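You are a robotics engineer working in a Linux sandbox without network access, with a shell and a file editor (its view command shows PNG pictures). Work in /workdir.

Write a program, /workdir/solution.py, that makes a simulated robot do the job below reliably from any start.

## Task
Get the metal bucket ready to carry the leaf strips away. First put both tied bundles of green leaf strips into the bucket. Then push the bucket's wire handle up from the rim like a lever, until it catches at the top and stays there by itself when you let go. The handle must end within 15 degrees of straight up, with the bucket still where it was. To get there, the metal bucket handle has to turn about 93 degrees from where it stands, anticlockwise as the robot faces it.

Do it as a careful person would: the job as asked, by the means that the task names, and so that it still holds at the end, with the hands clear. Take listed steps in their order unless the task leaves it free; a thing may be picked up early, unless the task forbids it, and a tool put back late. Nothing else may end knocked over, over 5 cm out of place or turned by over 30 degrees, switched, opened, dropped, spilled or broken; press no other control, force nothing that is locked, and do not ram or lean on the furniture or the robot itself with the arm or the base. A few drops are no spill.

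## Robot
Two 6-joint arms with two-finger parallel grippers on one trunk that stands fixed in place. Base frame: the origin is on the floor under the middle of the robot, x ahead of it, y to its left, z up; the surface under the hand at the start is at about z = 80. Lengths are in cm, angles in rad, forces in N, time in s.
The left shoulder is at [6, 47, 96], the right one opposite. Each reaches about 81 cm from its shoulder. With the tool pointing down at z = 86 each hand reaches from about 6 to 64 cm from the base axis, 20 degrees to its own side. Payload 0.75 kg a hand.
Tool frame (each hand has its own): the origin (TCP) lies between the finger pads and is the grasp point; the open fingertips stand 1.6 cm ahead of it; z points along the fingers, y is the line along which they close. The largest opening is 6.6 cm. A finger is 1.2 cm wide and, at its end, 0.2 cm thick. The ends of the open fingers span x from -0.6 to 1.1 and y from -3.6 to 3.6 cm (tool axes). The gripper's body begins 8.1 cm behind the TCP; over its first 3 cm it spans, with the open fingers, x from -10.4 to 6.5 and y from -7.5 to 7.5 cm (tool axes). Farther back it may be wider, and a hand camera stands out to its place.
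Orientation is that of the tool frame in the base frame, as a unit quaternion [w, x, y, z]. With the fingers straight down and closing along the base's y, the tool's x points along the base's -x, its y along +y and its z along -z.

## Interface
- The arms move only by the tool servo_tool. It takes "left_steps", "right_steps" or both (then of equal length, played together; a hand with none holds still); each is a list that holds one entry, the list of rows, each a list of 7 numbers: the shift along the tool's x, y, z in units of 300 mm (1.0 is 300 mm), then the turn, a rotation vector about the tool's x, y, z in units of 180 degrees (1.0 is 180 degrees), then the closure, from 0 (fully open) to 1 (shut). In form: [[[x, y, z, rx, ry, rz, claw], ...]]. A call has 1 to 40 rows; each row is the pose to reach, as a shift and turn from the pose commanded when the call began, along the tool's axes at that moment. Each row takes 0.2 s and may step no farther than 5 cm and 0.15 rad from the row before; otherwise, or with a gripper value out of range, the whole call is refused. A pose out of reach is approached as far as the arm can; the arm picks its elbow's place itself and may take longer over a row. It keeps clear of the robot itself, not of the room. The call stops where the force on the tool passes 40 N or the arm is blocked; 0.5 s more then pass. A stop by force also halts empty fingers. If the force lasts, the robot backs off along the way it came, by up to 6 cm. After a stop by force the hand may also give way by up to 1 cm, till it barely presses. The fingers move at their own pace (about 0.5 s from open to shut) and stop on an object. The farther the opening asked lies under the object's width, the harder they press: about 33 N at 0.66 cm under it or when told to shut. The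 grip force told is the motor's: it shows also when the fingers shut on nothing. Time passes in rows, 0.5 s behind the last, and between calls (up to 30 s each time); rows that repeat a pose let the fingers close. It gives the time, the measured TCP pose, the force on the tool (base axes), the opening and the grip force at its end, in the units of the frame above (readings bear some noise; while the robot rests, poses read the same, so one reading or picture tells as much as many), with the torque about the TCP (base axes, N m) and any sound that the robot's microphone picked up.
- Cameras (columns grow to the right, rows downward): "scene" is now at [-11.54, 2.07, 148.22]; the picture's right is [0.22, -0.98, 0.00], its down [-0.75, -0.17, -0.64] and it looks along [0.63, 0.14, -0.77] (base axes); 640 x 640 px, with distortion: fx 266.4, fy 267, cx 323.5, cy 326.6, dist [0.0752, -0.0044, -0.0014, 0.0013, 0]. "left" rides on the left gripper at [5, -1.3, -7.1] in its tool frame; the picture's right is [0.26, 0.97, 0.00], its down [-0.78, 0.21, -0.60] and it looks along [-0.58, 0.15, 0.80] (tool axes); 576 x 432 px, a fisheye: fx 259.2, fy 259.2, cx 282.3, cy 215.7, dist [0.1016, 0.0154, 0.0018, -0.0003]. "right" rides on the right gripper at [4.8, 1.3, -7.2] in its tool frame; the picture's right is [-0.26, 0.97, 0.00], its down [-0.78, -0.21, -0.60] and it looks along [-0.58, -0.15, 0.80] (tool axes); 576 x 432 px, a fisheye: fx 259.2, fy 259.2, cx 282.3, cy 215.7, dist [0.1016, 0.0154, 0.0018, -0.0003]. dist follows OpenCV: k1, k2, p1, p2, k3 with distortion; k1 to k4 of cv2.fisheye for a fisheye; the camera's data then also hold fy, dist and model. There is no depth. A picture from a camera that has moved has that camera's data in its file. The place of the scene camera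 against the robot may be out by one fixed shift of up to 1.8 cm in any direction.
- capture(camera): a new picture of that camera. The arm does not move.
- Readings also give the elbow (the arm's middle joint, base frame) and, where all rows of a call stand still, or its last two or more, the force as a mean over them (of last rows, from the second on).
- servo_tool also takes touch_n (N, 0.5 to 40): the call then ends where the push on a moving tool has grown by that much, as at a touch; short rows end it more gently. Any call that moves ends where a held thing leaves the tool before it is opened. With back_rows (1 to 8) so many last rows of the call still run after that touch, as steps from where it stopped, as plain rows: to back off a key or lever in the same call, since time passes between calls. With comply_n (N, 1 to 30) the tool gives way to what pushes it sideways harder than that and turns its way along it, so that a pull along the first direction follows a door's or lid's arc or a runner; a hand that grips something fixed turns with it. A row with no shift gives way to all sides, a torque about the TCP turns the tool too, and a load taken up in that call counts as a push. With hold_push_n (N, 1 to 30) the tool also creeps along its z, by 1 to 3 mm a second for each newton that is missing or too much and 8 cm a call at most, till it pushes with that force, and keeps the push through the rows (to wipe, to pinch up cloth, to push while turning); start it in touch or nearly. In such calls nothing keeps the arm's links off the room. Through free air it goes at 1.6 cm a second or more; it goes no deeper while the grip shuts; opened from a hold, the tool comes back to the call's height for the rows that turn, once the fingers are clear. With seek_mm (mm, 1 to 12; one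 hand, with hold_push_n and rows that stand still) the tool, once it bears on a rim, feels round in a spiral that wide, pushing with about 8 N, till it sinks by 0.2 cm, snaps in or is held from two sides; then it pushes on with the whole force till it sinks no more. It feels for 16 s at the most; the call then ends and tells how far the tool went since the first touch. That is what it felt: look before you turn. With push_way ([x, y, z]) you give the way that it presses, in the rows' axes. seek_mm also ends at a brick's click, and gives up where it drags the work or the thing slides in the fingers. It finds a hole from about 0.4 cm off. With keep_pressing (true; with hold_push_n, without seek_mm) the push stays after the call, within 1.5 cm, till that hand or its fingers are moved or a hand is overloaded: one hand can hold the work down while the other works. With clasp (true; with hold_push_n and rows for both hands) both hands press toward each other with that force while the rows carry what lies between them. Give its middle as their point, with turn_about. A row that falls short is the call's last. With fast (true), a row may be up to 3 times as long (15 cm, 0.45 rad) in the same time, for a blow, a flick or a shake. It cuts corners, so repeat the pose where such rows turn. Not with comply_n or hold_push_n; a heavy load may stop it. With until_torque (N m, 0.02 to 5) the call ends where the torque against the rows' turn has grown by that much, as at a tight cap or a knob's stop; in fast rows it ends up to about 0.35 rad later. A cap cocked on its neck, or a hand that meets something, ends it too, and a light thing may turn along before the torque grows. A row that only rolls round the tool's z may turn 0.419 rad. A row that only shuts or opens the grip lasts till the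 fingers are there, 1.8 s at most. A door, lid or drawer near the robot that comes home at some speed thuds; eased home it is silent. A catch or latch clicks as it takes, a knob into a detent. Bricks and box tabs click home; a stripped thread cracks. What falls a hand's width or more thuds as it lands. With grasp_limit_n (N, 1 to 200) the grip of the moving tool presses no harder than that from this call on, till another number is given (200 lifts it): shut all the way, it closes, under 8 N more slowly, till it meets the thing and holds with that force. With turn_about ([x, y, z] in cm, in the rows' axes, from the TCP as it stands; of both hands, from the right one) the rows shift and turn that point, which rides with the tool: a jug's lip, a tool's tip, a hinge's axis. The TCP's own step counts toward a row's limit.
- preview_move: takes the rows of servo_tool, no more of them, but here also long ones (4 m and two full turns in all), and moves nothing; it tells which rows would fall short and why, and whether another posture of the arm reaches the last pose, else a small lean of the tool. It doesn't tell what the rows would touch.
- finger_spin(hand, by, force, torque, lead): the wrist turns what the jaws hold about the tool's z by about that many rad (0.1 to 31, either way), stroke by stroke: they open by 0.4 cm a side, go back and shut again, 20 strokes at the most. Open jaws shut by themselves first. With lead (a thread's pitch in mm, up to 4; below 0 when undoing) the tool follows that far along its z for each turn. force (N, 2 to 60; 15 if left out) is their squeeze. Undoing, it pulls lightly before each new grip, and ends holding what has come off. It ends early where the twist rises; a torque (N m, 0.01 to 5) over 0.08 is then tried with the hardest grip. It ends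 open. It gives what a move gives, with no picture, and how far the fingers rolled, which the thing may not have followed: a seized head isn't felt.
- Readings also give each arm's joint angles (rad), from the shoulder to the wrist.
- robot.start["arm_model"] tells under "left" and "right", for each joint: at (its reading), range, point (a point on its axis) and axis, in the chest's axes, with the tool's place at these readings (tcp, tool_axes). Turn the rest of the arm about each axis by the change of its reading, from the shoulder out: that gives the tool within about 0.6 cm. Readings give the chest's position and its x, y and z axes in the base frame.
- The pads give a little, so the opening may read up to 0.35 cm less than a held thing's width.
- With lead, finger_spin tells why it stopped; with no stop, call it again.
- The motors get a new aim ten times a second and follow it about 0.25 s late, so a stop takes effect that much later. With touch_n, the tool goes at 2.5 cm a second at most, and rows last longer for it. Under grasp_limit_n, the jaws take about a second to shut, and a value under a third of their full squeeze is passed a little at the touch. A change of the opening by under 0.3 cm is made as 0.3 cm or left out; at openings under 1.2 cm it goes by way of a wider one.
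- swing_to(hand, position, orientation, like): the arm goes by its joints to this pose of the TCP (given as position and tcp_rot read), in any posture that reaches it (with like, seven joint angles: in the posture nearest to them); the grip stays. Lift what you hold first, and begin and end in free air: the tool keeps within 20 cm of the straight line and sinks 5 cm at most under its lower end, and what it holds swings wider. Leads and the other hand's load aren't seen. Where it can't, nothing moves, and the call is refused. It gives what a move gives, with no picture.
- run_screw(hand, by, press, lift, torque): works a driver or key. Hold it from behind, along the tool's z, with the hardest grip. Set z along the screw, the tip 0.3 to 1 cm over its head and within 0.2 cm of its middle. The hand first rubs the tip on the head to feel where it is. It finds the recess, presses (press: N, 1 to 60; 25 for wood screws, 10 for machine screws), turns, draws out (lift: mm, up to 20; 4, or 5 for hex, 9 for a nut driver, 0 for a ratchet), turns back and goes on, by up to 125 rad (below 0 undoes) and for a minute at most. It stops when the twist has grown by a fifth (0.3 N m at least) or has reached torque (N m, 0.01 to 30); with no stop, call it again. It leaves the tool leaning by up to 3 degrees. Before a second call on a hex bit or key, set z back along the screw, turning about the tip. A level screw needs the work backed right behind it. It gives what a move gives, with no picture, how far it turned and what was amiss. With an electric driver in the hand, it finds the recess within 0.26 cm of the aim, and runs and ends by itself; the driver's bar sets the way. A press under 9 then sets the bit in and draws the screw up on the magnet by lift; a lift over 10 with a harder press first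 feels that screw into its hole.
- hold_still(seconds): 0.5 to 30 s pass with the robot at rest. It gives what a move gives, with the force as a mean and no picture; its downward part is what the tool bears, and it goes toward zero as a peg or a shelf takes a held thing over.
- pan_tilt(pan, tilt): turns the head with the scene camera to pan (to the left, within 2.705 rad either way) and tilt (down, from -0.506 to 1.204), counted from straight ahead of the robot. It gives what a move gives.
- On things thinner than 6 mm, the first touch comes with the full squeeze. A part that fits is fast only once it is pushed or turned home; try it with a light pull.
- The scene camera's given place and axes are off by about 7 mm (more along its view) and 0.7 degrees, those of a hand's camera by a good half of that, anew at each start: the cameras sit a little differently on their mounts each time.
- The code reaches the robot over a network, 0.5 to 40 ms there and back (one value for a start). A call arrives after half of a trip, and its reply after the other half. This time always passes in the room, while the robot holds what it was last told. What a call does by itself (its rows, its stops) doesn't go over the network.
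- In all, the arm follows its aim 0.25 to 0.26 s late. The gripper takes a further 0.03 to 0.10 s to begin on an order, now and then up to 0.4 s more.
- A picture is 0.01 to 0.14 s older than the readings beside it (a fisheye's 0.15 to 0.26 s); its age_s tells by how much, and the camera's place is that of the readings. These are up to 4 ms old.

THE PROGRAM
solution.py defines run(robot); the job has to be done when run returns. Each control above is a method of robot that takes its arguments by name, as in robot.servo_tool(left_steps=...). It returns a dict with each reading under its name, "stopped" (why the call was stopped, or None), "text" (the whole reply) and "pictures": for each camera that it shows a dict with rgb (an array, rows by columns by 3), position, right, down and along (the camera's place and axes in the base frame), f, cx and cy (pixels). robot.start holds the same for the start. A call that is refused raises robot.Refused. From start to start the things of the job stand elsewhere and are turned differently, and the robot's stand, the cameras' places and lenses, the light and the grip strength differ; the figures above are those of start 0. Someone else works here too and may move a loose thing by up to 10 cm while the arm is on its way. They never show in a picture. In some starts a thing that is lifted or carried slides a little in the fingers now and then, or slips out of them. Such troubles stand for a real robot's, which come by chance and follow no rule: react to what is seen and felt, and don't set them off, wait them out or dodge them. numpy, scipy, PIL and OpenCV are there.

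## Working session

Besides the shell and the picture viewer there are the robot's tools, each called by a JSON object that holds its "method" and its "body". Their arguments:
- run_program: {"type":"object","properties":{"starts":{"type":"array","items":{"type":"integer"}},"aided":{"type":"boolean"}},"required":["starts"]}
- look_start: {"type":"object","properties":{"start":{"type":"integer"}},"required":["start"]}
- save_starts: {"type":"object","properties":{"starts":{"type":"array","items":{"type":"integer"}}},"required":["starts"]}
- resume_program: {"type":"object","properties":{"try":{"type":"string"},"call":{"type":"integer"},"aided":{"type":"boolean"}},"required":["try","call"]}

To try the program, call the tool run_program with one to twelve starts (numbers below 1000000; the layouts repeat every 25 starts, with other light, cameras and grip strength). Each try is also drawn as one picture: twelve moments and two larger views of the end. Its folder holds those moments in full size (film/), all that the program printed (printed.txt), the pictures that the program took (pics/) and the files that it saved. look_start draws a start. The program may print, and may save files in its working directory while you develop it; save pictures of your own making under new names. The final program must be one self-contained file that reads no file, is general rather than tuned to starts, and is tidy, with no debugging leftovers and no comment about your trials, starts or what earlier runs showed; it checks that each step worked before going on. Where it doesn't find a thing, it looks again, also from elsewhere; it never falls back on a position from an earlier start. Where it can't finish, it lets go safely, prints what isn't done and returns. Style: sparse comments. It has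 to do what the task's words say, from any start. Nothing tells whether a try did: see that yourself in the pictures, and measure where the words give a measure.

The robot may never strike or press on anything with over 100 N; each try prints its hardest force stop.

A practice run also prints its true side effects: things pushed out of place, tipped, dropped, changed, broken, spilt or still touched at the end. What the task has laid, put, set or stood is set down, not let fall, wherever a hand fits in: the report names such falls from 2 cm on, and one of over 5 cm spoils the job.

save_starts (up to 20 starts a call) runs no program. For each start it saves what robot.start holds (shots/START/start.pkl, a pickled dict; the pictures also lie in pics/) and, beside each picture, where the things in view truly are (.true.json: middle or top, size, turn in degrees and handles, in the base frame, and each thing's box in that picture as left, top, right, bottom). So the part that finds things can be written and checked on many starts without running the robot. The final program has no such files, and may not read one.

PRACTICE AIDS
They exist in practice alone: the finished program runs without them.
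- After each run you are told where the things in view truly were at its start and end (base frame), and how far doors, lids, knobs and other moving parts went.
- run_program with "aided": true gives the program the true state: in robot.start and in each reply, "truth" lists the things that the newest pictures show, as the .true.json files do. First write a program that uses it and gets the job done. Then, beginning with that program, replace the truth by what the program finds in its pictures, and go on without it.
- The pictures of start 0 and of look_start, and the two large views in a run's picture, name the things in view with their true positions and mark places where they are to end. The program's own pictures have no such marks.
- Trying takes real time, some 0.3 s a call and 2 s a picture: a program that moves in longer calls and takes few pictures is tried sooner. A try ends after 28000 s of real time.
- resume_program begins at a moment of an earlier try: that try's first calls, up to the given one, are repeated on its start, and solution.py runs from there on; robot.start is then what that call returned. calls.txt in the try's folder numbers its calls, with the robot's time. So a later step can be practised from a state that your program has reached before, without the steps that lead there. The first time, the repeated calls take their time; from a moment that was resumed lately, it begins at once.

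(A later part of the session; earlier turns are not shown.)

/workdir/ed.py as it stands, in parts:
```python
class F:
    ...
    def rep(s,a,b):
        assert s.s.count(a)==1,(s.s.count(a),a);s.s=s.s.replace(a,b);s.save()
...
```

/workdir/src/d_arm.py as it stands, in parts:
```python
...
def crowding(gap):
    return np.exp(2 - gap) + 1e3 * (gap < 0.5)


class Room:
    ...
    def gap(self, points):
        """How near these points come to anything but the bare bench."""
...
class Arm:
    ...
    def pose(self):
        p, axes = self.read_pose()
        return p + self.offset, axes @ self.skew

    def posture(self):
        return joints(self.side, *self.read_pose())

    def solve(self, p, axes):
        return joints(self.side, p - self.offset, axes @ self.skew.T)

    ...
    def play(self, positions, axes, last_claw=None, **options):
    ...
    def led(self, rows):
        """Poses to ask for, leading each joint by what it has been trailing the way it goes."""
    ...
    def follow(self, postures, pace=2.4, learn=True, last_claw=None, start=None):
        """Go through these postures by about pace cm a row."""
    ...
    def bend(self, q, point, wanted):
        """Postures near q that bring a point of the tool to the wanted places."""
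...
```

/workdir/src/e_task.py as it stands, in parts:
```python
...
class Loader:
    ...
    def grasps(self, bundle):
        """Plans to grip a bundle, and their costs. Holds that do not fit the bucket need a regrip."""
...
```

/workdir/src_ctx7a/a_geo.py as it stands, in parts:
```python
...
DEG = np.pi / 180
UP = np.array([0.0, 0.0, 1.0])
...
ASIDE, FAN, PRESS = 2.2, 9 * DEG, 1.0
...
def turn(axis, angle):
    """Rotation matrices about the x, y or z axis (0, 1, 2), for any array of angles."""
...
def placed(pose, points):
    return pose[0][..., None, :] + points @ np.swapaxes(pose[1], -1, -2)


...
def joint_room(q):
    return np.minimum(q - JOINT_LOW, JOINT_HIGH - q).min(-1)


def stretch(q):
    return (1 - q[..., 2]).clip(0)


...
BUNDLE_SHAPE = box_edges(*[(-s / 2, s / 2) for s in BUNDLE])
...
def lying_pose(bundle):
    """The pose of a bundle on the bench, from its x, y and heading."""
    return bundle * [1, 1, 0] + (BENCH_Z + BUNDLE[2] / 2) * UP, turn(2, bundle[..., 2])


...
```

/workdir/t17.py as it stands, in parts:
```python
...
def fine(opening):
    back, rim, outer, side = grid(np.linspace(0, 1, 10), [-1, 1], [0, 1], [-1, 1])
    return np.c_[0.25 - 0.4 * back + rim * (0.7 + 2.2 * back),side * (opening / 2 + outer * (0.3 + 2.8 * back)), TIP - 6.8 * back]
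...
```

```bash
cd /workdir && cat src/b_vision.py src/c_find.py src/z_dev.py; cat tr.py ed.py
```

```text
# ---------------------------------------------------------------- pictures

GREEN, GREY, LIGHT = np.eye(3)


def sample(image, pixels):
    flat = pixels.reshape(-1, 2).astype(np.float32)
    padded = np.pad(flat, ((0, -len(flat) % 256), (0, 0))).reshape(-1, 256, 2)
    values = cv2.remap(image, padded, None, cv2.INTER_LINEAR).reshape((-1,) + image.shape[2:])
    return values[:len(flat)].reshape(pixels.shape[:-1] + image.shape[2:])


def breed(tries, scores, rng, count):
    """The best tries, best first, and new ones scattered as these are."""
    elite = tries[np.argsort(-scores)[:count // 8]]
    a, b, c = elite[rng.integers(len(elite), size=(3, count))]
    return np.vstack([elite, a + 0.7 * (b - c)])


class View:
    """A picture with its camera, and maps of how green, grey and light it is beside the bench."""

    def __init__(self, picture, wood=None):
        self.lens = picture
        self.eye = np.array(picture["position"], float)
        self.axes = Rotation.from_matrix(
            np.array([picture[k] for k in ("right", "down", "along")]).T).as_matrix()
        rgb = cv2.GaussianBlur(np.asarray(picture["rgb"], np.float32), (0, 0), 0.8)
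        r, g, b = np.moveaxis(np.log(rgb + 10), -1, 0)
        self.shown = (rgb.max(-1) > 6).astype(np.float32)
        self.wood = self.bench_tint(g - r, b - g) if wood is None else wood
        u, v = g - r - self.wood[0], b - g - self.wood[1]
        self.maps = np.dstack([np.clip(np.minimum(2.4 * u - 1.7 * v, 4.5 * u), 0, 1),
                               np.clip(2.0 * u + 2.7 * v, 0, 1),
                               np.log(rgb.mean(-1) + 40)]).astype(np.float32)

    def bench_tint(self, u, v):
        pixels = self.project(np.stack(grid(range(32, 50), range(-60, 61), BENCH_Z), -1))
        pixels = pixels[sample(self.shown, pixels) > 0.5]
        u, v = sample(u, pixels), sample(v, pixels)
        brown = u < np.percentile(u, 15) + 0.06
        return np.median(u[brown]), np.median(v[brown])

    def project(self, points):
        x, y, z = np.moveaxis((points - self.eye) @ self.axes, -1, 0)
        lens = self.lens
        k = lens.get("dist", np.zeros(5))
        if lens.get("model") == "fisheye":
            r = np.hypot(x, y) + 1e-9
            t = np.arctan2(r, z)
            scale = t * np.polyval([k[3], k[2], k[1], k[0], 1], t * t) / r
            x, y = x * scale, y * scale
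        else:
            z = np.maximum(z, 0.4 * np.hypot(x, y))
            x, y = x / z, y / z
            r = x * x + y * y
            scale = np.polyval([k[4], k[1], k[0], 1], r)
            x, y = (x * scale + 2 * k[2] * x * y + k[3] * (r + 2 * x * x),
                    y * scale + 2 * k[3] * x * y + k[2] * (r + 2 * y * y))
        return np.stack([lens["f"] * x + lens["cx"], lens.get("fy", lens["f"]) * y + lens["cy"]], -1)

    def cover(self, points, margin=2):
        """Leave out what a convex body with these points hides."""
        hull = cv2.convexHull(np.rint(self.project(points)).astype(np.int32))
        cv2.fillConvexPoly(self.shown, hull, 0)
        cv2.polylines(self.shown, [hull], True, 0, 2 * margin)

    def outline_at(self, outline_from, pose):
        """A model's outline as seen from here: points, outward normals in the picture, mixes."""
        points, tangents, outward, mixes = np.moveaxis(
            outline_from((self.eye - pose[0]) @ pose[1]), 1, 0)
        pixels, ahead, beside = (self.project(placed(pose, points + 0.02 * step))
                                 for step in (0, tangents, outward))
        normals = unit(ahead - pixels)[:, ::-1] * [-1, 1]
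        return points, normals * np.sign(dot(normals, beside - pixels))[:, None], mixes

    def contrast(self, pixels, normals, mixes, width):
        falls = []
        for step in (width * normals, 0.4 * width * normals):
            inner, outer = pixels - step, pixels + step
            fall = dot(sample(self.maps, inner) - sample(self.maps, outer), mixes).clip(-0.8, 0.8)
            falls.append(fall * sample(self.shown, inner) * sample(self.shown, outer))
        return np.mean(falls, (0, -1))

    def fit(self, outline_from, pose_of, mean, spread, widest, finest=3):
        """Find a model's parameters near mean, by its outline's contrast from coarse to fine.

        Returns them with the share of the visible outline that lies on an edge.
        """
        mean, spread = np.broadcast_arrays(np.asarray(mean, float), np.asarray(spread, float))
        rng = np.random.default_rng(0)
        best, tries = mean, mean + 1.3 * spread * rng.normal(size=(2000, len(mean)))
        for width in np.geomspace(widest, finest, 8):
            points, normals, mixes = self.outline_at(outline_from, pose_of(best))
            scores = self.contrast(self.project(placed(pose_of(tries), points)), normals, mixes, width)
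            tries = breed(tries, scores - 0.003 * norm((tries - mean) / spread) ** 2, rng, 500)
            best = tries[0]
        for reach in (finest + 2, finest, finest):
            best, share = self.snap(outline_from, pose_of, best, mean, spread, reach)
        return best, share

    def snap(self, outline_from, pose_of, x, mean, spread, reach):
        points, normals, mixes = self.outline_at(outline_from, pose_of(x))
        pixels = self.project(placed(pose_of(x), points))
        offsets = np.arange(-reach - 2, reach + 2.1, 0.5)
        probes = pixels[:, None] + offsets[:, None] * normals[:, None]
        values = dot(sample(self.maps, probes), mixes[:, None])
        shown = sample(self.shown, probes).min(1) > 0.99
        fall = sum(values[:, k:k - 8] - np.roll(values, k, 1)[:, 8:] for k in range(3)) / 3
        offsets = offsets[4:-4]
        nearest = offsets[(fall * (1 - 0.4 * (offsets / reach) ** 2)).argmax(1)]
        found = shown & (fall.max(1) > 0.15) & (abs(nearest) < reach)
        if found.sum() < 10:
            return x, 0.0
        targets = (pixels + nearest[:, None] * normals)[found]
        points, normals = points[found], normals[found]

        def misses(y):
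            return dot(self.project(placed(pose_of(y), points)) - targets, normals)

        def residuals(y):
            miss = misses(y)
            return np.r_[miss / np.sqrt(1 + abs(miss) / (0.2 * reach)) / 3, (y - mean) / spread]

        x = least_squares(residuals, x, x_scale=spread, max_nfev=15).x
        self.debug = (points, normals, targets, pose_of(x))  # DEV
        return x, (abs(misses(x)) < 0.6 * reach).sum() / shown.sum()


# An outline holds, for each of its points: the point, the tangent, the outward direction
# and the mix of maps that falls in that direction.

def edge(points, tangents, outward, mix):
    return np.stack(np.broadcast_arrays(points, tangents, outward, mix), 1)


def straight(a, b, count, outward, mix):
    return edge(a + (b - a) * np.linspace(0.1, 0.9, count)[:, None], unit(b - a), outward, mix)


def finger_outline(opening):
    corners = np.array([[1.42, 1.5, -3], [0.79, 0.27, 0], [0.79, 0, 0], [-0.15, 0, 0], [-1.26, 0.3, -3]])
    sides = [(0, 15, [1, 0, 0]), (2, 8, [0, 0, 1]), (3, 15, [-1, 0, 0])]
    fingers = [(corners + [0, opening / 2, TIP]) * [1, sign, 1] for sign in (1, -1)]
    return np.vstack([straight(c[i], c[i + 1], count, outward, GREY - LIGHT)
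                      for c in fingers for i, count, outward in sides])


def bundle_outline(eye):
    half, parts = np.diag(BUNDLE / 2), []
    for k, a, b in itertools.product(range(3), (1, -1), (1, -1)):
        faces = np.array([a * half[k - 1], b * half[k - 2]])
        if np.prod(dot(eye - faces, faces)) < 0:
            middle = faces.sum(0)
            parts.append(straight(middle - half[k], middle + half[k], int(BUNDLE[k] + 5),
                                  middle, GREEN))
    return np.vstack(parts)


def lip_outline(eye):
    """The near lip is bright against the inside, the far lip grey against the room."""
    radial = ring(1, 0)
    near = (radial @ eye > RIM_R)[:, None]
    return edge((RIM_R - LIP * near) * radial + RIM_Z * UP, np.cross(UP, radial), radial,
                np.where(near, -LIGHT, GREY))


def wire_outline(eye, angle):
    along, axes = np.linspace(-70, 70, 41) * DEG, turn(0, angle)
    points = placed((HINGE_Z * UP, axes), handle_arc(along))
    tangents = unit(handle_arc(along + np.pi / 2)) @ axes.T
    side = unit(np.cross(points - eye, tangents))
    return np.vstack([edge(points + WIRE * s, tangents, s, 0.5 * (GREY + LIGHT))
                      for s in (side, -side)])


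# ---------------------------------------------------------------- finding things

CELL = 0.5
CELLS = np.stack(np.meshgrid(np.arange(10, 85, CELL), np.arange(-45, 95, CELL), indexing="ij"), -1)


def from_above(view, z):
    """The view's green, grey and light maps and what it shows, on the level z."""
    pixels = view.project(np.dstack([CELLS, np.full(CELLS.shape[:2], z)]))
    return *np.moveaxis(sample(view.maps, pixels), -1, 0), sample(view.shown, pixels)


def find_bucket(view):
    """The bucket's x and y and how much higher than the bench it seems to stand, or None."""
    _, grey, _, shown = from_above(view, RIM_Z)
    x, y = np.mgrid[-36:37, -36:37] * CELL
    r = np.hypot(x, y)
    inner, outer = (r < RIM_R - 0.5) & (r > RIM_R - 5), (r > RIM_R + 0.5) & (r < RIM_R + 4) & (x > -6)
    score = cv2.filter2D(grey * shown, -1, inner / inner.sum() - outer / outer.sum())
    if score.max() < 0.3:
        return None
    guess = np.r_[CELLS.reshape(-1, 2)[score.argmax()], 0]
    place, share = view.fit(lip_outline, lambda x: (x, np.eye(3)), guess, [2.5, 2, 1], 8, 4)
    view.info = (score.max(), share)  # DEV
    return place if share > 0.6 else None


def find_bundles(view, allowed):
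    """x, y and heading of the bundles lying in the allowed cells, the clearest first."""
    green, grey, _, shown = from_above(view, BENCH_Z + 0.7 * BUNDLE[2])
    offsets = np.stack(np.mgrid[-24:25, -24:25] * CELL, -1)
    yaws, scores = np.arange(-90, 90, 7.5) * DEG, []
    for yaw in yaws:
        out = (abs(offsets @ turn(2, yaw)[:2, :2]) - BUNDLE[:2] / 2).max(-1)
        inner, outer = (m / m.sum() for m in (out < -0.2, (out > 1.2) & (out < 3)))
        seen = [cv2.filter2D(shown, -1, m) for m in (inner, outer)]
        scores.append(cv2.filter2D(green * shown, -1, inner) / np.maximum(seen[0], 0.6)
                      - cv2.filter2D((green + grey).clip(0, 1) * shown, -1, outer) / np.maximum(seen[1], 0.3)
                      + 0.1 * (seen[0] - 1))
    score, which = np.max(scores, 0) * allowed, np.argmax(scores, 0)
    bundles = []
    view.info = []  # DEV
    while score.max() > 0.53:
        cell = np.unravel_index(score.argmax(), score.shape)
        view.info.append(score.max())  # DEV
        bundles.append(np.r_[CELLS[cell], yaws[which[cell]]])
        local = abs((CELLS - CELLS[cell]) @ turn(2, bundles[-1][2])[:2, :2])
        score[(local[..., 0] < 13) & (local[..., 1] < 3.4)] = 0
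    return bundles


def leafiness(view, expected):
    """From 1 on leaves to -1 elsewhere. Glare dulls their green, but without making an edge."""
    gain = ((view.maps[..., 0] - 0.35) * 5).clip(-1, 1) * view.shown
    slopes = np.dstack([ndimage.gaussian_gradient_magnitude(view.maps[..., k], 1.5) for k in range(3)])
    patches = ndimage.label(ndimage.binary_erosion((slopes < [0.08, 0.08, 0.02]).all(-1), iterations=2))[0]
    leafy = (np.bincount(patches.ravel(), gain.ravel())[patches] > 0) & (patches > 0)
    gain, leafy = gain[::3, ::3], ndimage.binary_dilation(leafy[::3, ::3], iterations=2)
    return np.where(leafy & expected, gain.clip(0.3), gain)


def find_hold(view, tool, before):
    """The hold whose silhouette covers the green best; the bundle may have swung to any tilt."""
    def silhouettes(holds):
        for pixels in view.project(placed(joined(tool, held_pose(holds)), BUNDLE_SHAPE * LEAFY)):
            hull = cv2.convexHull((pixels * 16 / 3).astype(np.int32))
            yield cv2.fillConvexPoly(np.zeros(view.shown[::3, ::3].shape, np.uint8), hull, 1, shift=4) > 0

    expected = next(silhouettes(before[None]))
    # Green beside the former silhouette counts less, as it may lie behind the bundle.
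    gain = np.minimum(leafiness(view, expected), expected + 0.25)
    rng, spread = np.random.default_rng(0), np.array([1.2, 0.5, 15 * DEG])
    tries = before + spread * rng.normal(size=(1200, 3))
    tries[300:, 2] += rng.uniform(-90 * DEG, 150 * DEG, 900)
    for _ in range(6):
        scores = [gain[mask].sum() for mask in silhouettes(tries)]
        tries = breed(tries, scores - 25 * np.log1p(((tries - before) / spread) ** 2).sum(1), rng, 240)
    return tries[0]


def distances(taken, bridge=12):
    """How far each cell lies outside the taken ones, once dents and holes in these are filled."""
    taken[-1] = True
    outside = CELL * ndimage.distance_transform_edt(~taken)
    inside = CELL * ndimage.distance_transform_edt(outside < bridge)
    return (np.maximum(outside, bridge) - inside).astype(np.float32)


def find_trays(view, centre):
    """A map of the distance to the trays, whose lips flare out from the feet that show."""
    green, grey, _, shown = from_above(view, BENCH_Z)
    taken = ((grey - green) * shown > 0.5) & (CELLS[..., 0] > centre[0] - FOOT_R)
    return distances(ndimage.binary_opening(taken, iterations=2)) - TRAY_FLARE


def refine_trays(view, away):
    """The same map, corrected where a hand's camera sees the lips from close by."""
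    green, grey, _, shown = from_above(view, TRAY_Z)
    seen = ndimage.binary_erosion(shown > 0.5) & (norm(CELLS - view.eye[:2]) < 14)
    cells_off, nearest = ndimage.distance_transform_edt(~seen, return_indices=True)
    lips = ndimage.binary_opening((grey - green)[tuple(nearest)] > 0.45, iterations=2) & (away < 3.5)
    return distances(np.where(cells_off * CELL < 3, lips, away <= 0) | (away < -3.5))


def find_handle(view, centre):
    """The handle's angle from upright, toward the right; its wire shows as a light, grey line."""
    def lines(angles, yaws, along):
        pose = centre + HINGE_Z * UP, turn(2, yaws) @ turn(0, angles)
        pixels, ahead = (view.project(placed(pose, handle_arc(along + d))) for d in (0, 0.01))
        side = 3 * unit(ahead - pixels)[..., ::-1] * [-1, 1]
        left, middle, right = (sample(view.maps, pixels + k * side) @ (0.5 * GREY + LIGHT)
                               for k in (-1, 0, 1))
        return (middle - np.maximum(left, right)).clip(0, 0.3).mean(-1)

    angles, yaws = grid(np.arange(-65, 65.1, 0.5) * DEG, np.arange(-20, 20.1, 1) * DEG)
    raised = lines(angles, yaws, np.linspace(-70, 40, 45) * DEG)
    sides, rests = grid([1, -1], HANDLE_REST + np.arange(-3, 5, 0.5) * DEG)
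    lying = lines(sides * rests, 0.0, np.linspace(-80, -10, 30) * DEG)
    view.info = [raised.max(), angles[raised.argmax()] / DEG, yaws[raised.argmax()] / DEG]  # DEV
    view.info += [lying[sides > 0].max(), lying[sides < 0].max()]  # DEV
    if lying.max() > max(0.05, 0.6 * raised.max()):
        return sides[lying.argmax()] * HANDLE_REST
    return angles[raised.argmax()] if raised.max() > 0.085 else None


import pickle
LOG, LINES = [], []
np.set_printoptions(precision=2, suppress=True, linewidth=200)
def fmt(a):
    return a if isinstance(a, str) else str(np.round(np.array(a, float), 2).tolist()).replace(' ', '')
def truth():
    T = next((o['truth'] for o in LOG[::-1] if 'truth' in o), [])
    return ' '.join('%s%s' % ({'bundle': 'b', 'bucket': 'K', 'handle': 'H'}[t['name'][-6:]], fmt(t['now'] if 'now' in t else t['centre'] + [t['yaw'], t['tilt'], t['foot_top_z'][0]])) for t in T if t['name'][-6:] in ('bundle', 'bucket', 'handle'))
def note(*a, view=None):
    LINES.append('%d ' % (len(LOG) - 1) + ' '.join(map(fmt, a)) + ('  T: ' + truth() if view is not None else ''))
    if view is not None and LOG: LOG[-1]['view'] = (a[0] if a[0] not in SHOULDER else a[1], view.eye, view.axes, view.wood, getattr(view, 'debug', None), view.shown > .5)
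def trace(arm, q):
    LINES.append('  . %d t%s %s goal %s err %s q %s lead %s F %s' % (len(LOG) - 1, arm.reading.get('time'), arm.side[0], fmt(arm.pose_at(q)[0].round(1)), fmt(arm.pose()[0] - arm.pose_at(q)[0]), fmt(((arm.posture() - q) / DEG).round(1)), fmt((arm.lead[:, 1] / DEG).round(1)), fmt(arm.reading[arm.side + '_force'])))
class Spy:
    def __init__(s, r): s.r = r; s.start = r.start; s.Refused = r.Refused; LOG.append(dict(r.start))
    def __getattr__(s, n):
        def f(**k):
            o = getattr(s.r, n)(**k); LOG.append(dict(o))
            if n == 'servo_tool':
                extra = [l for l in o['text'].split('\n') if l and not l.startswith(('left_', 'right_', 'chest', 'head', 'time')) and 'allow' not in l and 'stops so far' not in l]
                if extra: note('!!', *extra)
            return o
        return f
_run = run
def run(robot):
    global print
    import builtins
    print = lambda *a: (builtins.print(*a), note('PRINT', *map(str, a)))
    try: _run(Spy(robot))
    finally:
        open('trace.txt', 'w').write('\n'.join(LINES) + '\n'); pickle.dump(LOG, open('log.pkl', 'wb'))
import sys,re,glob
for d in sorted(glob.glob('runs/'+sys.argv[1]+'*'),key=lambda s:int(s.split('start')[1])):
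    print('==',d);seen=set()
    for l in open(d+'/trace.txt'):
        l=l.rstrip()
        if '  T: ' in l:
            a,b=l.split('  T: ');new=[t for t in b.split() if t not in seen];keep=re.search(sys.argv[2],a) if len(sys.argv)>2 else True
            if keep: seen|=set(new)
            l=a+' | '+' '.join(new).replace('.0,',',')
        else: keep=re.search(sys.argv[2],l) if len(sys.argv)>2 else not l.startswith('  .') and ' travel' not in l
        if keep: print(l[:210])
class F:
    def __init__(s,n): s.p='/workdir/src/'+n+'.py';s.s=open(s.p).read()
    def rep(s,a,b):
        assert s.s.count(a)==1,(s.s.count(a),a);s.s=s.s.replace(a,b);s.save()
    def between(s,a,b,new):
        i=s.s.index(a);j=s.s.index(b,i) if b else len(s.s);s.s=s.s[:i]+new+s.s[j:];s.save()
    def save(s): open(s.p,'w').write(s.s)
```

```bash
cd /workdir && ls runs | tail -20; python tr.py 037 "hand over" ; python tr.py 036 "hand over"; python tr.py 038 "hand over"
```

```text
034_start306
034_start308
035_start304
035_start312
035_start314
035_start315
035_start316
035_start317
035_start318
035_start319
035_start320
035_start321
035_start324
036_start214
036_start314
037_start329
037_start337
037_start339
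038_start329
038_start339
== runs/037_start329
== runs/037_start337
== runs/037_start339
== runs/036_start214
== runs/036_start314
== runs/038_start329
16 hand over [23.58,6.0,1.57] 1.94
33 hand over [23.58,6.0,-1.57] 1.95
67 hand over [23.57,6.0,1.57] 1.94
110 hand over [23.57,6.0,1.57] 1.94
== runs/038_start339
```

```bash
cd /workdir && cat > /tmp/e.py <<'EOF'
from ed import F
e=F('e_task')
e.rep("np.arange(0, 19, 3), range(-10, 11, 2),","np.arange(0, 11, 2), range(-10, 11, 2),")
EOF
PYTHONPATH=. python /tmp/e.py && ./build.sh && awk 'length>108 && !/# DEV$/ {print FILENAME": "FNR": "length}' src/a_geo.py src/b_vision.py src/c_find.py src/d_arm.py src/e_task.py
```

```text
1370 solution.py
src/c_find.py: 40: 109
src/d_arm.py: 211: 110
src/d_arm.py: 260: 117
src/d_arm.py: 261: 115
src/e_task.py: 78: 112
src/e_task.py: 92: 116
src/e_task.py: 134: 114
src/e_task.py: 207: 111
src/e_task.py: 399: 111
```

```bash
cd /workdir && cat > /tmp/e.py <<'EOF'
from ed import F
c=F('c_find')
c.rep("""        seen = [cv2.filter2D(shown, -1, m) for m in (inner, outer)]
        scores.append(cv2.filter2D(green * shown, -1, inner) / np.maximum(seen[0], 0.6)
                      - cv2.filter2D((green + grey).clip(0, 1) * shown, -1, outer) / np.maximum(seen[1], 0.3)
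                      + 0.1 * (seen[0] - 1))
""","""        seen, seen_around = (cv2.filter2D(shown, -1, m) for m in (inner, outer))
        leaves = cv2.filter2D(green * shown, -1, inner) / seen.clip(0.6)
        clutter = cv2.filter2D((green + grey).clip(0, 1) * shown, -1, outer) / seen_around.clip(0.3)
        scores.append(leaves - clutter + 0.1 * (seen - 1))
""")
d=F('d_arm')
d.rep("""        try:
            self.play(*self.led(np.stack([np.interp(times, done, joint) for joint in fine.T], -1)), last_claw)
""","""        rows = np.stack([np.interp(times, done, joint) for joint in fine.T], -1)
        try:
            self.play(*self.led(rows), last_claw)
""")
d.rep("""            paths = self.bend(np.linspace(start, goal, 26) + bulges @ noise[..., 3:] * 0.2 * (1 + abs(goal - start)),
                              middle, np.linspace(*ends, 26) + bulges @ (noise[..., :3] + spread * UP) * [4, 8, 7])
""","""            paths = np.linspace(start, goal, 26) + bulges @ noise[..., 3:] * 0.2 * (1 + abs(goal - start))
            arcs = np.linspace(*ends, 26) + bulges @ (noise[..., :3] + spread * UP) * [4, 8, 7]
            paths = self.bend(paths, middle, arcs)
""")
e=F('e_task')
e.rep("""        base = placed((room.centre, turn(2, azimuth)), np.c_[out, np.full(len(out), side * ASIDE), -heel[:, 2]])
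""","""        aside = np.full(len(out), side * ASIDE)
        base = placed((room.centre, turn(2, azimuth)), np.c_[out, aside, -heel[:, 2]])
""")
e.rep("""            total = options.min(0) + 3 / gap.clip(0.05) ** 2 + 0.5 * (0.25 - joint_room(q)).clip(0) + 2 * stretch(q)
""","""            strain = 0.5 * (0.25 - joint_room(q)).clip(0) + 2 * stretch(q)
            total = options.min(0) + 3 / gap.clip(0.05) ** 2 + strain
""")
e.rep("""                        + 1.5 + np.sin(way - bundle[2]) ** 2 + abs(tilts - 10 * DEG) + self.grasps(after)[1].min()
                        + crowding(self.room.gap(placed(lying_pose(after), BUNDLE_SHAPE))))
""","""                        + 1.5 + np.sin(way - bundle[2]) ** 2 + abs(tilts - 10 * DEG)
                        + crowding(self.room.gap(placed(lying_pose(after), BUNDLE_SHAPE)))
                        + self.grasps(after)[1].min())
""")
e.rep("""                arm.follow(arm.solve(low, axes), learn=False)
                if arm.pose()[0][2] > low[2] + 0.6:
                    arm.follow(arm.solve(low + shift, axes), pace=0.7, learn=False, start=arm.solve(low, axes))
""","""                pressing = arm.solve(low, axes)
                arm.follow(pressing, learn=False)
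                if arm.pose()[0][2] > low[2] + 0.6:
                    arm.follow(arm.solve(low + shift, axes), pace=0.7, learn=False, start=pressing)
""")
e.rep("""            arm.follow(arm.posture() - [[0, 0.2 * swing, 0.02, 0, 0, 0], [0, swing, 0.045, 0, 0, 0]], pace=2.0)
""","""            turns = [[0, 0.2 * swing, 0.02, 0, 0, 0], [0, swing, 0.045, 0, 0, 0]]
            arm.follow(arm.posture() - turns, pace=2.0)
""")
EOF
PYTHONPATH=. python /tmp/e.py && ./build.sh && awk 'length>108 && !/# DEV$/ {print FILENAME": "FNR": "length}' src/a_geo.py src/b_vision.py src/c_find.py src/d_arm.py src/e_task.py
```

```text
1377 solution.py
```

{"method": "run_program", "body": {"starts": [364,389,347,353], "aided": true}}

```text
start 364: the program ran to its end; ended at 243 s after 128 calls; force stops 0; side effects: none; picture: runs/039_start364/film.png
truly, at the start (base frame, cm): fresh strip bundle middle [38.8, 31.1, 81.3], turned 174.0 degrees; metal bucket middle [41.0, -12.0, 93.0], turned 0.0 degrees; fresh strip bundle middle [42.9, 12.6, 81.3], turned -174.0 degrees; metal bucket handle middle [41.0, -21.3, 103.5], turned to 93.0 degrees (shut 93.0, open -93.0); part of a fresh leaf strip middle [57.2, -42.3, 80.4], turned to -3.8 degrees (shut 0.0, open 45.0)
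truly, at the end (base frame, cm): fresh strip bundle middle [42.4, -5.8, 88.0], turned -124.0 degrees; metal bucket middle [41.0, -11.9, 93.0], turned 0.0 degrees; fresh strip bundle middle [46.7, -9.6, 87.9], turned -141.0 degrees; metal bucket handle middle [41.0, -11.8, 113.3], turned to -0.6 degrees (shut 93.0, open -93.0)
truly, parts that move: metal bucket handle turns from 93 (shut) to -93 (open) degrees: 93 at the start, -0.6 to 93 on the way, -0.6 at the end; part of a fresh leaf strip turns from 0 (shut) to 45 (open) degrees: -3.8 at the start, -3.8 to 0 on the way, -3.8 at the end; part of a fresh leaf strip turns from 0 (shut) to 45 (open) degrees: -0 at the start, -0 to -0 on the way, -0 at the end; part of a fresh leaf strip turns from 0 (shut) to 45 (open) degrees: 0 at the start, 0 to 0 on the way, 0 at the end; left bench drawer slides from 0 (shut) to 320 (open) mm: 0 at the start, 0 to 0 on the way, 0 at the end; middle bench drawer slides from 0 (shut) to 320 (open) mm: 0 at the start, 0 to 0 on the way, 0 at the end; part of a fresh leaf strip turns from 0 (shut) to 45 (open) degrees: -3.2 at the start, -3.2 to -3.2 on the way, -3.2 at the end; part of a fresh leaf strip turns from 0 (shut) to 45 (open) degrees: -3.8 at the start, -3.8 to -3.8 on the way, -3.8 at the end
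Done: both bundles are in the bucket and its handle stands upright.

start 389: the program ran to its end; ended at 260 s after 133 calls; force stops 0; side effects: none; picture: runs/039_start389/film.png
truly, at the start (base frame, cm): fresh strip bundle middle [38.8, 31.1, 81.3], turned 174.0 degrees; metal bucket middle [41.0, -12.0, 93.0], turned 0.0 degrees; fresh strip bundle middle [42.9, 12.6, 81.3], turned -174.0 degrees; metal bucket handle middle [41.0, -21.3, 103.5], turned to 93.0 degrees (shut 93.0, open -93.0); part of a fresh leaf strip middle [57.2, -42.3, 80.4], turned to -3.8 degrees (shut 0.0, open 45.0)
truly, at the end (base frame, cm): fresh strip bundle middle [42.6, -5.7, 88.1], turned -125.0 degrees; metal bucket middle [41.0, -12.0, 93.0], turned 0.0 degrees; fresh strip bundle middle [47.2, -9.7, 88.1], turned -145.0 degrees; metal bucket handle middle [41.0, -11.9, 113.3], turned to -0.4 degrees (shut 93.0, open -93.0); part of a fresh leaf strip middle [57.2, -42.3, 80.4], turned to -3.8 degrees (shut 0.0, open 45.0)
truly, parts that move: metal bucket handle turns from 93 (shut) to -93 (open) degrees: 93 at the start, -0.4 to 93 on the way, -0.4 at the end; part of a fresh leaf strip turns from 0 (shut) to 45 (open) degrees: -3.8 at the start, -3.8 to -0 on the way, -3.8 at the end; left bench drawer slides from 0 (shut) to 320 (open) mm: 0 at the start, 0 to 0 on the way, 0 at the end; middle bench drawer slides from 0 (shut) to 320 (open) mm: 0 at the start, 0 to 0 on the way, 0 at the end; part of a fresh leaf strip turns from 0 (shut) to 45 (open) degrees: 0 at the start, 0 to 0 on the way, 0 at the end; part of a fresh leaf strip turns from 0 (shut) to 45 (open) degrees: -3.2 at the start, -3.2 to -3.2 on the way, -3.2 at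 the end; part of a fresh leaf strip turns from 0 (shut) to 45 (open) degrees: -3.8 at the start, -3.8 to -3.8 on the way, -3.8 at the end; part of a fresh leaf strip turns from 0 (shut) to 45 (open) degrees: -3.8 at the start, -3.8 to -3.8 on the way, -3.8 at the end
Setback: the other hand did not get hold of the bundle
Done: both bundles are in the bucket and its handle stands upright.

start 347: the program ran to its end; ended at 260 s after 155 calls; force stops 0; side effects: none; picture: runs/039_start347/film.png
truly, at the start (base frame, cm): fresh strip bundle middle [31.5, 42.6, 81.3], turned 104.0 degrees; metal bucket middle [36.0, -2.0, 93.0], turned 0.0 degrees; fresh strip bundle middle [47.2, 28.5, 81.3], turned -90.0 degrees; metal bucket handle middle [36.0, -11.3, 103.5], turned to 93.0 degrees (shut 93.0, open -93.0); leaf trimming middle [54.0, -48.5, 80.2], turned 25.0 degrees; part of a fresh leaf strip middle [52.2, -32.3, 80.4], turned to -3.8 degrees (shut 0.0, open 45.0); cabbage seedling middle [58.8, 37.8, 86.5], turned 0.0 degrees; part of a fresh leaf strip middle [52.1, -30.9, 80.2], turned to -3.8 degrees (shut 0.0, open 45.0)
truly, at the end (base frame, cm): fresh strip bundle middle [35.5, -9.0, 88.3], turned -67.0 degrees; metal bucket middle [36.0, -1.8, 93.0], turned 0.0 degrees; fresh strip bundle middle [40.5, -5.9, 87.8], turned 130.0 degrees; metal bucket handle middle [36.0, -2.4, 113.3], turned to 3.2 degrees (shut 93.0, open -93.0); leaf trimming middle [54.0, -48.5, 80.2], turned 25.0 degrees; part of a fresh leaf strip middle [52.2, -32.3, 80.4], turned to -3.8 degrees (shut 0.0, open 45.0)
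truly, parts that move: metal bucket handle turns from 93 (shut) to -93 (open) degrees: 93 at the start, 3.2 to 93 on the way, 3.2 at the end; part of a fresh leaf strip turns from 0 (shut) to 45 (open) degrees: -3.8 at the start, -3.8 to -3.8 on the way, -3.8 at the end; part of a fresh leaf strip turns from 0 (shut) to 45 (open) degrees: -3.8 at the start, -3.8 to -3.8 on the way, -3.8 at the end; left bench drawer slides from 0 (shut) to 320 (open) mm: 0 at the start, 0 to 0 on the way, 0 at the end; part of a fresh leaf strip turns from 0 (shut) to 45 (open) degrees: -3.8 at the start, -3.8 to -3.8 on the way, -3.8 at the end; middle bench drawer slides from 0 (shut) to 320 (open) mm: 0 at the start, 0 to 0 on the way, 0 at the end; part of a fresh leaf strip turns from 0 (shut) to 45 (open) degrees: 0 at the start, 0 to 0 on the way, 0 at the end; part of a fresh leaf strip turns from 0 (shut) to 45 (open) degrees: 0 at the start, 0 to 0 on the way, 0 at the end
Setback: a bundle was not where it had been
Done: both bundles are in the bucket and its handle stands upright.

start 353: the program ran to its end; ended at 175 s after 99 calls; force stops 0; side effects: none; picture: runs/039_start353/film.png
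truly, at the start (base frame, cm): fresh strip bundle middle [34.6, 33.5, 81.3], turned 105.0 degrees; metal bucket middle [36.0, -2.0, 93.0], turned 0.0 degrees; fresh strip bundle middle [46.0, 27.8, 81.3], turned -98.0 degrees; metal bucket handle middle [36.0, -11.3, 103.5], turned to 93.0 degrees (shut 93.0, open -93.0); leaf trimming middle [54.0, -48.5, 80.2], turned 25.0 degrees; part of a fresh leaf strip middle [52.2, -32.3, 80.4], turned to -3.8 degrees (shut 0.0, open 45.0); part of a fresh leaf strip middle [52.1, -30.9, 80.2], turned to -3.8 degrees (shut 0.0, open 45.0)
truly, at the end (base frame, cm): fresh strip bundle middle [42.0, -6.1, 88.3], turned -45.0 degrees; metal bucket middle [36.1, -1.8, 93.0], turned 0.0 degrees; fresh strip bundle middle [36.7, -8.7, 88.2], turned 121.0 degrees; metal bucket handle middle [36.1, -0.6, 113.2], turned to -7.5 degrees (shut 93.0, open -93.0); leaf trimming middle [54.0, -48.5, 80.2], turned 25.0 degrees; part of a fresh leaf strip middle [52.2, -32.3, 80.4], turned to -3.8 degrees (shut 0.0, open 45.0)
truly, parts that move: metal bucket handle turns from 93 (shut) to -93 (open) degrees: 93 at the start, -7.5 to 93 on the way, -7.5 at the end; part of a fresh leaf strip turns from 0 (shut) to 45 (open) degrees: -3.8 at the start, -3.8 to -3.8 on the way, -3.8 at the end; part of a fresh leaf strip turns from 0 (shut) to 45 (open) degrees: -3.8 at the start, -3.8 to -3.8 on the way, -3.8 at the end; left bench drawer slides from 0 (shut) to 320 (open) mm: 0 at the start, 0 to 0 on the way, 0 at the end; part of a fresh leaf strip turns from 0 (shut) to 45 (open) degrees: 3.8 at the start, 3.8 to 3.8 on the way, 3.8 at the end; part of a fresh leaf strip turns from 0 (shut) to 45 (open) degrees: 3.7 at the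 start, 3.7 to 3.7 on the way, 3.7 at the end; part of a fresh leaf strip turns from 0 (shut) to 45 (open) degrees: 3.2 at the start, 3.2 to 3.2 on the way, 3.2 at the end; part of a fresh leaf strip turns from 0 (shut) to 45 (open) degrees: -0 at the start, -0 to -0 on the way, -0 at the end
Done: both bundles are in the bucket and its handle stands upright.
```

```bash
cd /workdir && python tr.py 039_start389 | cut -c1-200 | head -90; python tr.py 039_start353 "handle|top|tip"
```

```text
== runs/039_start389
0 left mount [-0.08,0.18,-0.57] 0.96
0 right mount [-0.06,0.29,-0.04] 0.95
1 scene [41.25,-13.26,2.21] [0.83,0.92]
1 bundles [39.5,30.5,0.0] [43.5,12.0,7.5]
3 left align [0.52,-0.97,-0.6] [3.08,-0.44,-0.02] 0.71 | b[38.8,31.1,81.3,174,0,80.0] K[41,-12,93,0,0,80.0] b[42.9,12.6,81.3,-174,0,80.0] H93.0
3 holds [16.24,11.17,10.46,8.46,13.99,10.4,8.53,7.81]
6 right align [0.69,-1.09,0.32] [-2.17,-2.08,-0.59] 0.73 | 
6 holds [4.48,2.33,1.79,1.46,4.08,2.57,1.71,1.67]
7 grasp 2.01 [39.5,30.5] 180.0 6.0 25.0 0.0 0.0
9 measure [39.21,29.16] [-6.75,-0.18,-0.06] [0.02,0.01] 1.0 | 
11 measure [39.1,29.35] [173.62,0.05,-0.07] [-0.01,-0.01] 1.0 | 
13 measure [38.95,29.78] [174.2,0.05,-0.0] [-0.07,-0.03] 1.0 | 
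16 hold [5.81,0.84,25.0] [5.79,1.35,32.04] 3.27 | b[38.8,31,88.1,176,0,86.7]
16 way in 2.14 [1.49,6.0,44.0,76.04,4.75,1.77]
16 hand over [31.25,6.0,1.57] 4.08
18 hold [5.79,1.35,32.04] [5.76,1.4,31.75] 3.26 | b[33.6,19.9,106.8,-29,56,99.5]
20 hold [5.76,1.4,31.75] [5.74,1.39,31.2] 3.26 | b[30.9,7.3,113.3,91,5,111.4]
25 measure [31.64,5.92] [273.87,-0.12,-0.05] [0.07,0.04] 0.94 | b[31.3,7.5,113.1,92,3,111.4]
27 measure [32.06,5.91] [273.67,-0.1,0.03] [0.18,0.06] 0.86 | 
33 hold [6.01,0.91,40.0] [6.11,0.79,40.75] 3.24 | b[31.7,7.4,119.3,90,3,117.6]
33 way in 1.45 [2.18,6.0,38.0,78.75,4.7,1.68]
35 hold [6.11,0.79,40.75] [6.17,0.7,40.56] 3.24 | b[38.8,-10.6,118.3,-115,86,110.2]
36 scene [41.31,-13.32,2.09] [0.76,0.88]
38 hold [6.17,0.7,40.56] [6.14,0.54,42.67] 3.24 | b[38.9,-10.6,108.6,-117,79,100.5]
40 hold [6.14,0.54,42.67] [6.12,0.41,43.54] 3.24 | b[39,-10.4,100.2,-121,71,92.1]
42 hold [6.12,0.41,43.54] [6.1,0.37,44.09] 3.24 | b[41.1,-7.2,91.9,-117,79,83.7]
42 rest 1.76 [1.76,6.5,34.0,78.09,4.78,1.59]
45 hold [6.1,0.37,44.09] [6.08,0.39,43.07] 3.23 | b[41.2,-6.9,88.5,-119,75,80.4]
46 touch [0.15,0.16,1.11] | 
48 after | b[42.6,-5.7,88.1,-125,62,80.4]
51 scene [41.26,-13.27,2.2] [0.81,0.92]
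51 bundles [43.5,12.0,7.5]
51 grasp 0.33 [43.5,12.0] 187.5 6.0 35.0 0.0 0.0
53 measure [43.11,10.69] [4.53,-0.14,0.78] [-0.33,0.01] 1.0 | 
55 measure [42.95,11.03] [185.11,0.05,0.01] [-0.04,-0.02] 1.0 | 
57 measure [42.83,11.34] [185.74,-0.03,0.16] [-0.09,-0.03] 1.0 | 
60 hold [5.98,0.78,35.0] [6.24,0.88,46.91] 3.26 | b[42.8,12.8,87.1,-171,1,85.7]
60 way in 1.64 [1.89,6.0,32.0,78.91,4.6,1.59]
60 hand over [35.26,-2.0,1.57] 1.11
62 hold [6.24,0.88,46.91] [6.25,1.12,46.63] 3.25 | b[44.2,18.4,117.5,58,88,109.4]
64 hold [6.25,1.12,46.63] [6.29,1.07,47.15] 3.25 | b[34.9,-0.8,113,92,8,110.6]
68 measure [35.47,-1.98] [274.74,-0.08,-0.05] [0.04,0.02] 0.82 | b[35.2,-0.6,113.1,92,8,110.7]
71 measure [36.02,-2.26] [275.09,0.24,0.04] [0.18,0.06] 0.54 | 
73 PRINT Setback: the other hand did not get hold of the bundle
74 hold [6.29,1.07,47.15] [6.36,1.1,47.0] 3.25 | b[35.2,-0.6,113,92,8,110.7]
74 way in 1.63 [1.91,6.0,32.0,79.0,4.39,1.59]
74 hand over [35.26,-2.0,1.57] 1.09
76 hold [6.36,1.1,47.0] [6.28,1.03,46.06] 3.24 | b[35.2,-0.5,113,92,7,110.6]
78 hold [6.28,1.03,46.06] [6.29,1.04,47.22] 3.24 | b[34.8,-0.5,112.9,92,7,110.7]
83 measure [35.2,-1.92] [273.86,-0.09,0.0] [0.02,0.01] 0.81 | b[34.9,-0.6,112.5,92,7,110.2]
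85 measure [35.63,-2.01] [273.83,-0.12,-0.0] [0.06,0.03] 0.73 | 
92 hold [5.88,1.05,40.0] [5.95,0.79,44.34] 3.26 | b[33.5,-2.3,125.6,90,3,124.0]
92 way in 1.6 [1.96,6.0,34.0,78.34,4.77,1.63]
94 hold [5.95,0.79,44.34] [5.97,0.7,44.8] 3.26 | b[41.6,-13.7,119.1,-79,90,111.0]
95 scene [41.23,-13.27,2.18] [0.73,0.89]
97 hold [5.97,0.7,44.8] [6.0,0.72,45.25] 3.26 | b[41.9,-13.5,108.7,-139,81,100.6]
99 hold [6.0,0.72,45.25] [6.02,0.7,45.92] 3.26 | b[42.4,-13.3,100.1,-141,74,92.0]
101 hold [6.02,0.7,45.92] [6.02,0.68,46.07] 3.26 | b[44.9,-11.3,91.5,-137,79,83.4]
101 rest 1.84 [1.64,6.5,32.0,78.07,4.46,1.57]
104 hold [6.02,0.68,46.07] [5.98,0.65,45.16] 3.26 | b[45.4,-10.7,88.5,-137,77,80.4]
105 touch [0.11,-0.04,0.94] | 
107 after | b[47.2,-9.8,88.1,-145,63,80.4]
110 scene [41.33,-13.28,2.16] [0.71,0.93]
110 bundles
112 inside 68.75 [9.92,12.84] 0.71 | 
114 scene [41.32,-13.28,2.17] [0.71,0.93]
114 handle [0.06,65.0,13.0,0.21,0.0]
116 right align [-0.71,0.19,-1.29] [-4.26,-1.6,1.04] 0.8 | 
124 tip | b[47.2,-9.7,88.1,-145,63,80.4] H74.1
129 top | H-0.3
133 scene [41.3,-13.23,2.19] [0.7,0.94]
133 handle [0.22,0.5,0.0,0.04,0.0]
133 PRINT Done: both bundles are in the bucket and its handle stands upright.
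== runs/039_start353
81 handle [0.08,64.5,20.0,0.16,0.0]
90 tip | b[42,-6.1,88.3,-45,68,80.4] K[36.1,-1.8,93,0,0,80.0] b[36.7,-8.7,88.2,121,66,80.4] H71.6
95 top | H-7.4
99 handle [0.16,-7.0,1.0,0.02,0.01]
99 PRINT Done: both bundles are in the bucket and its handle stands upright.
```

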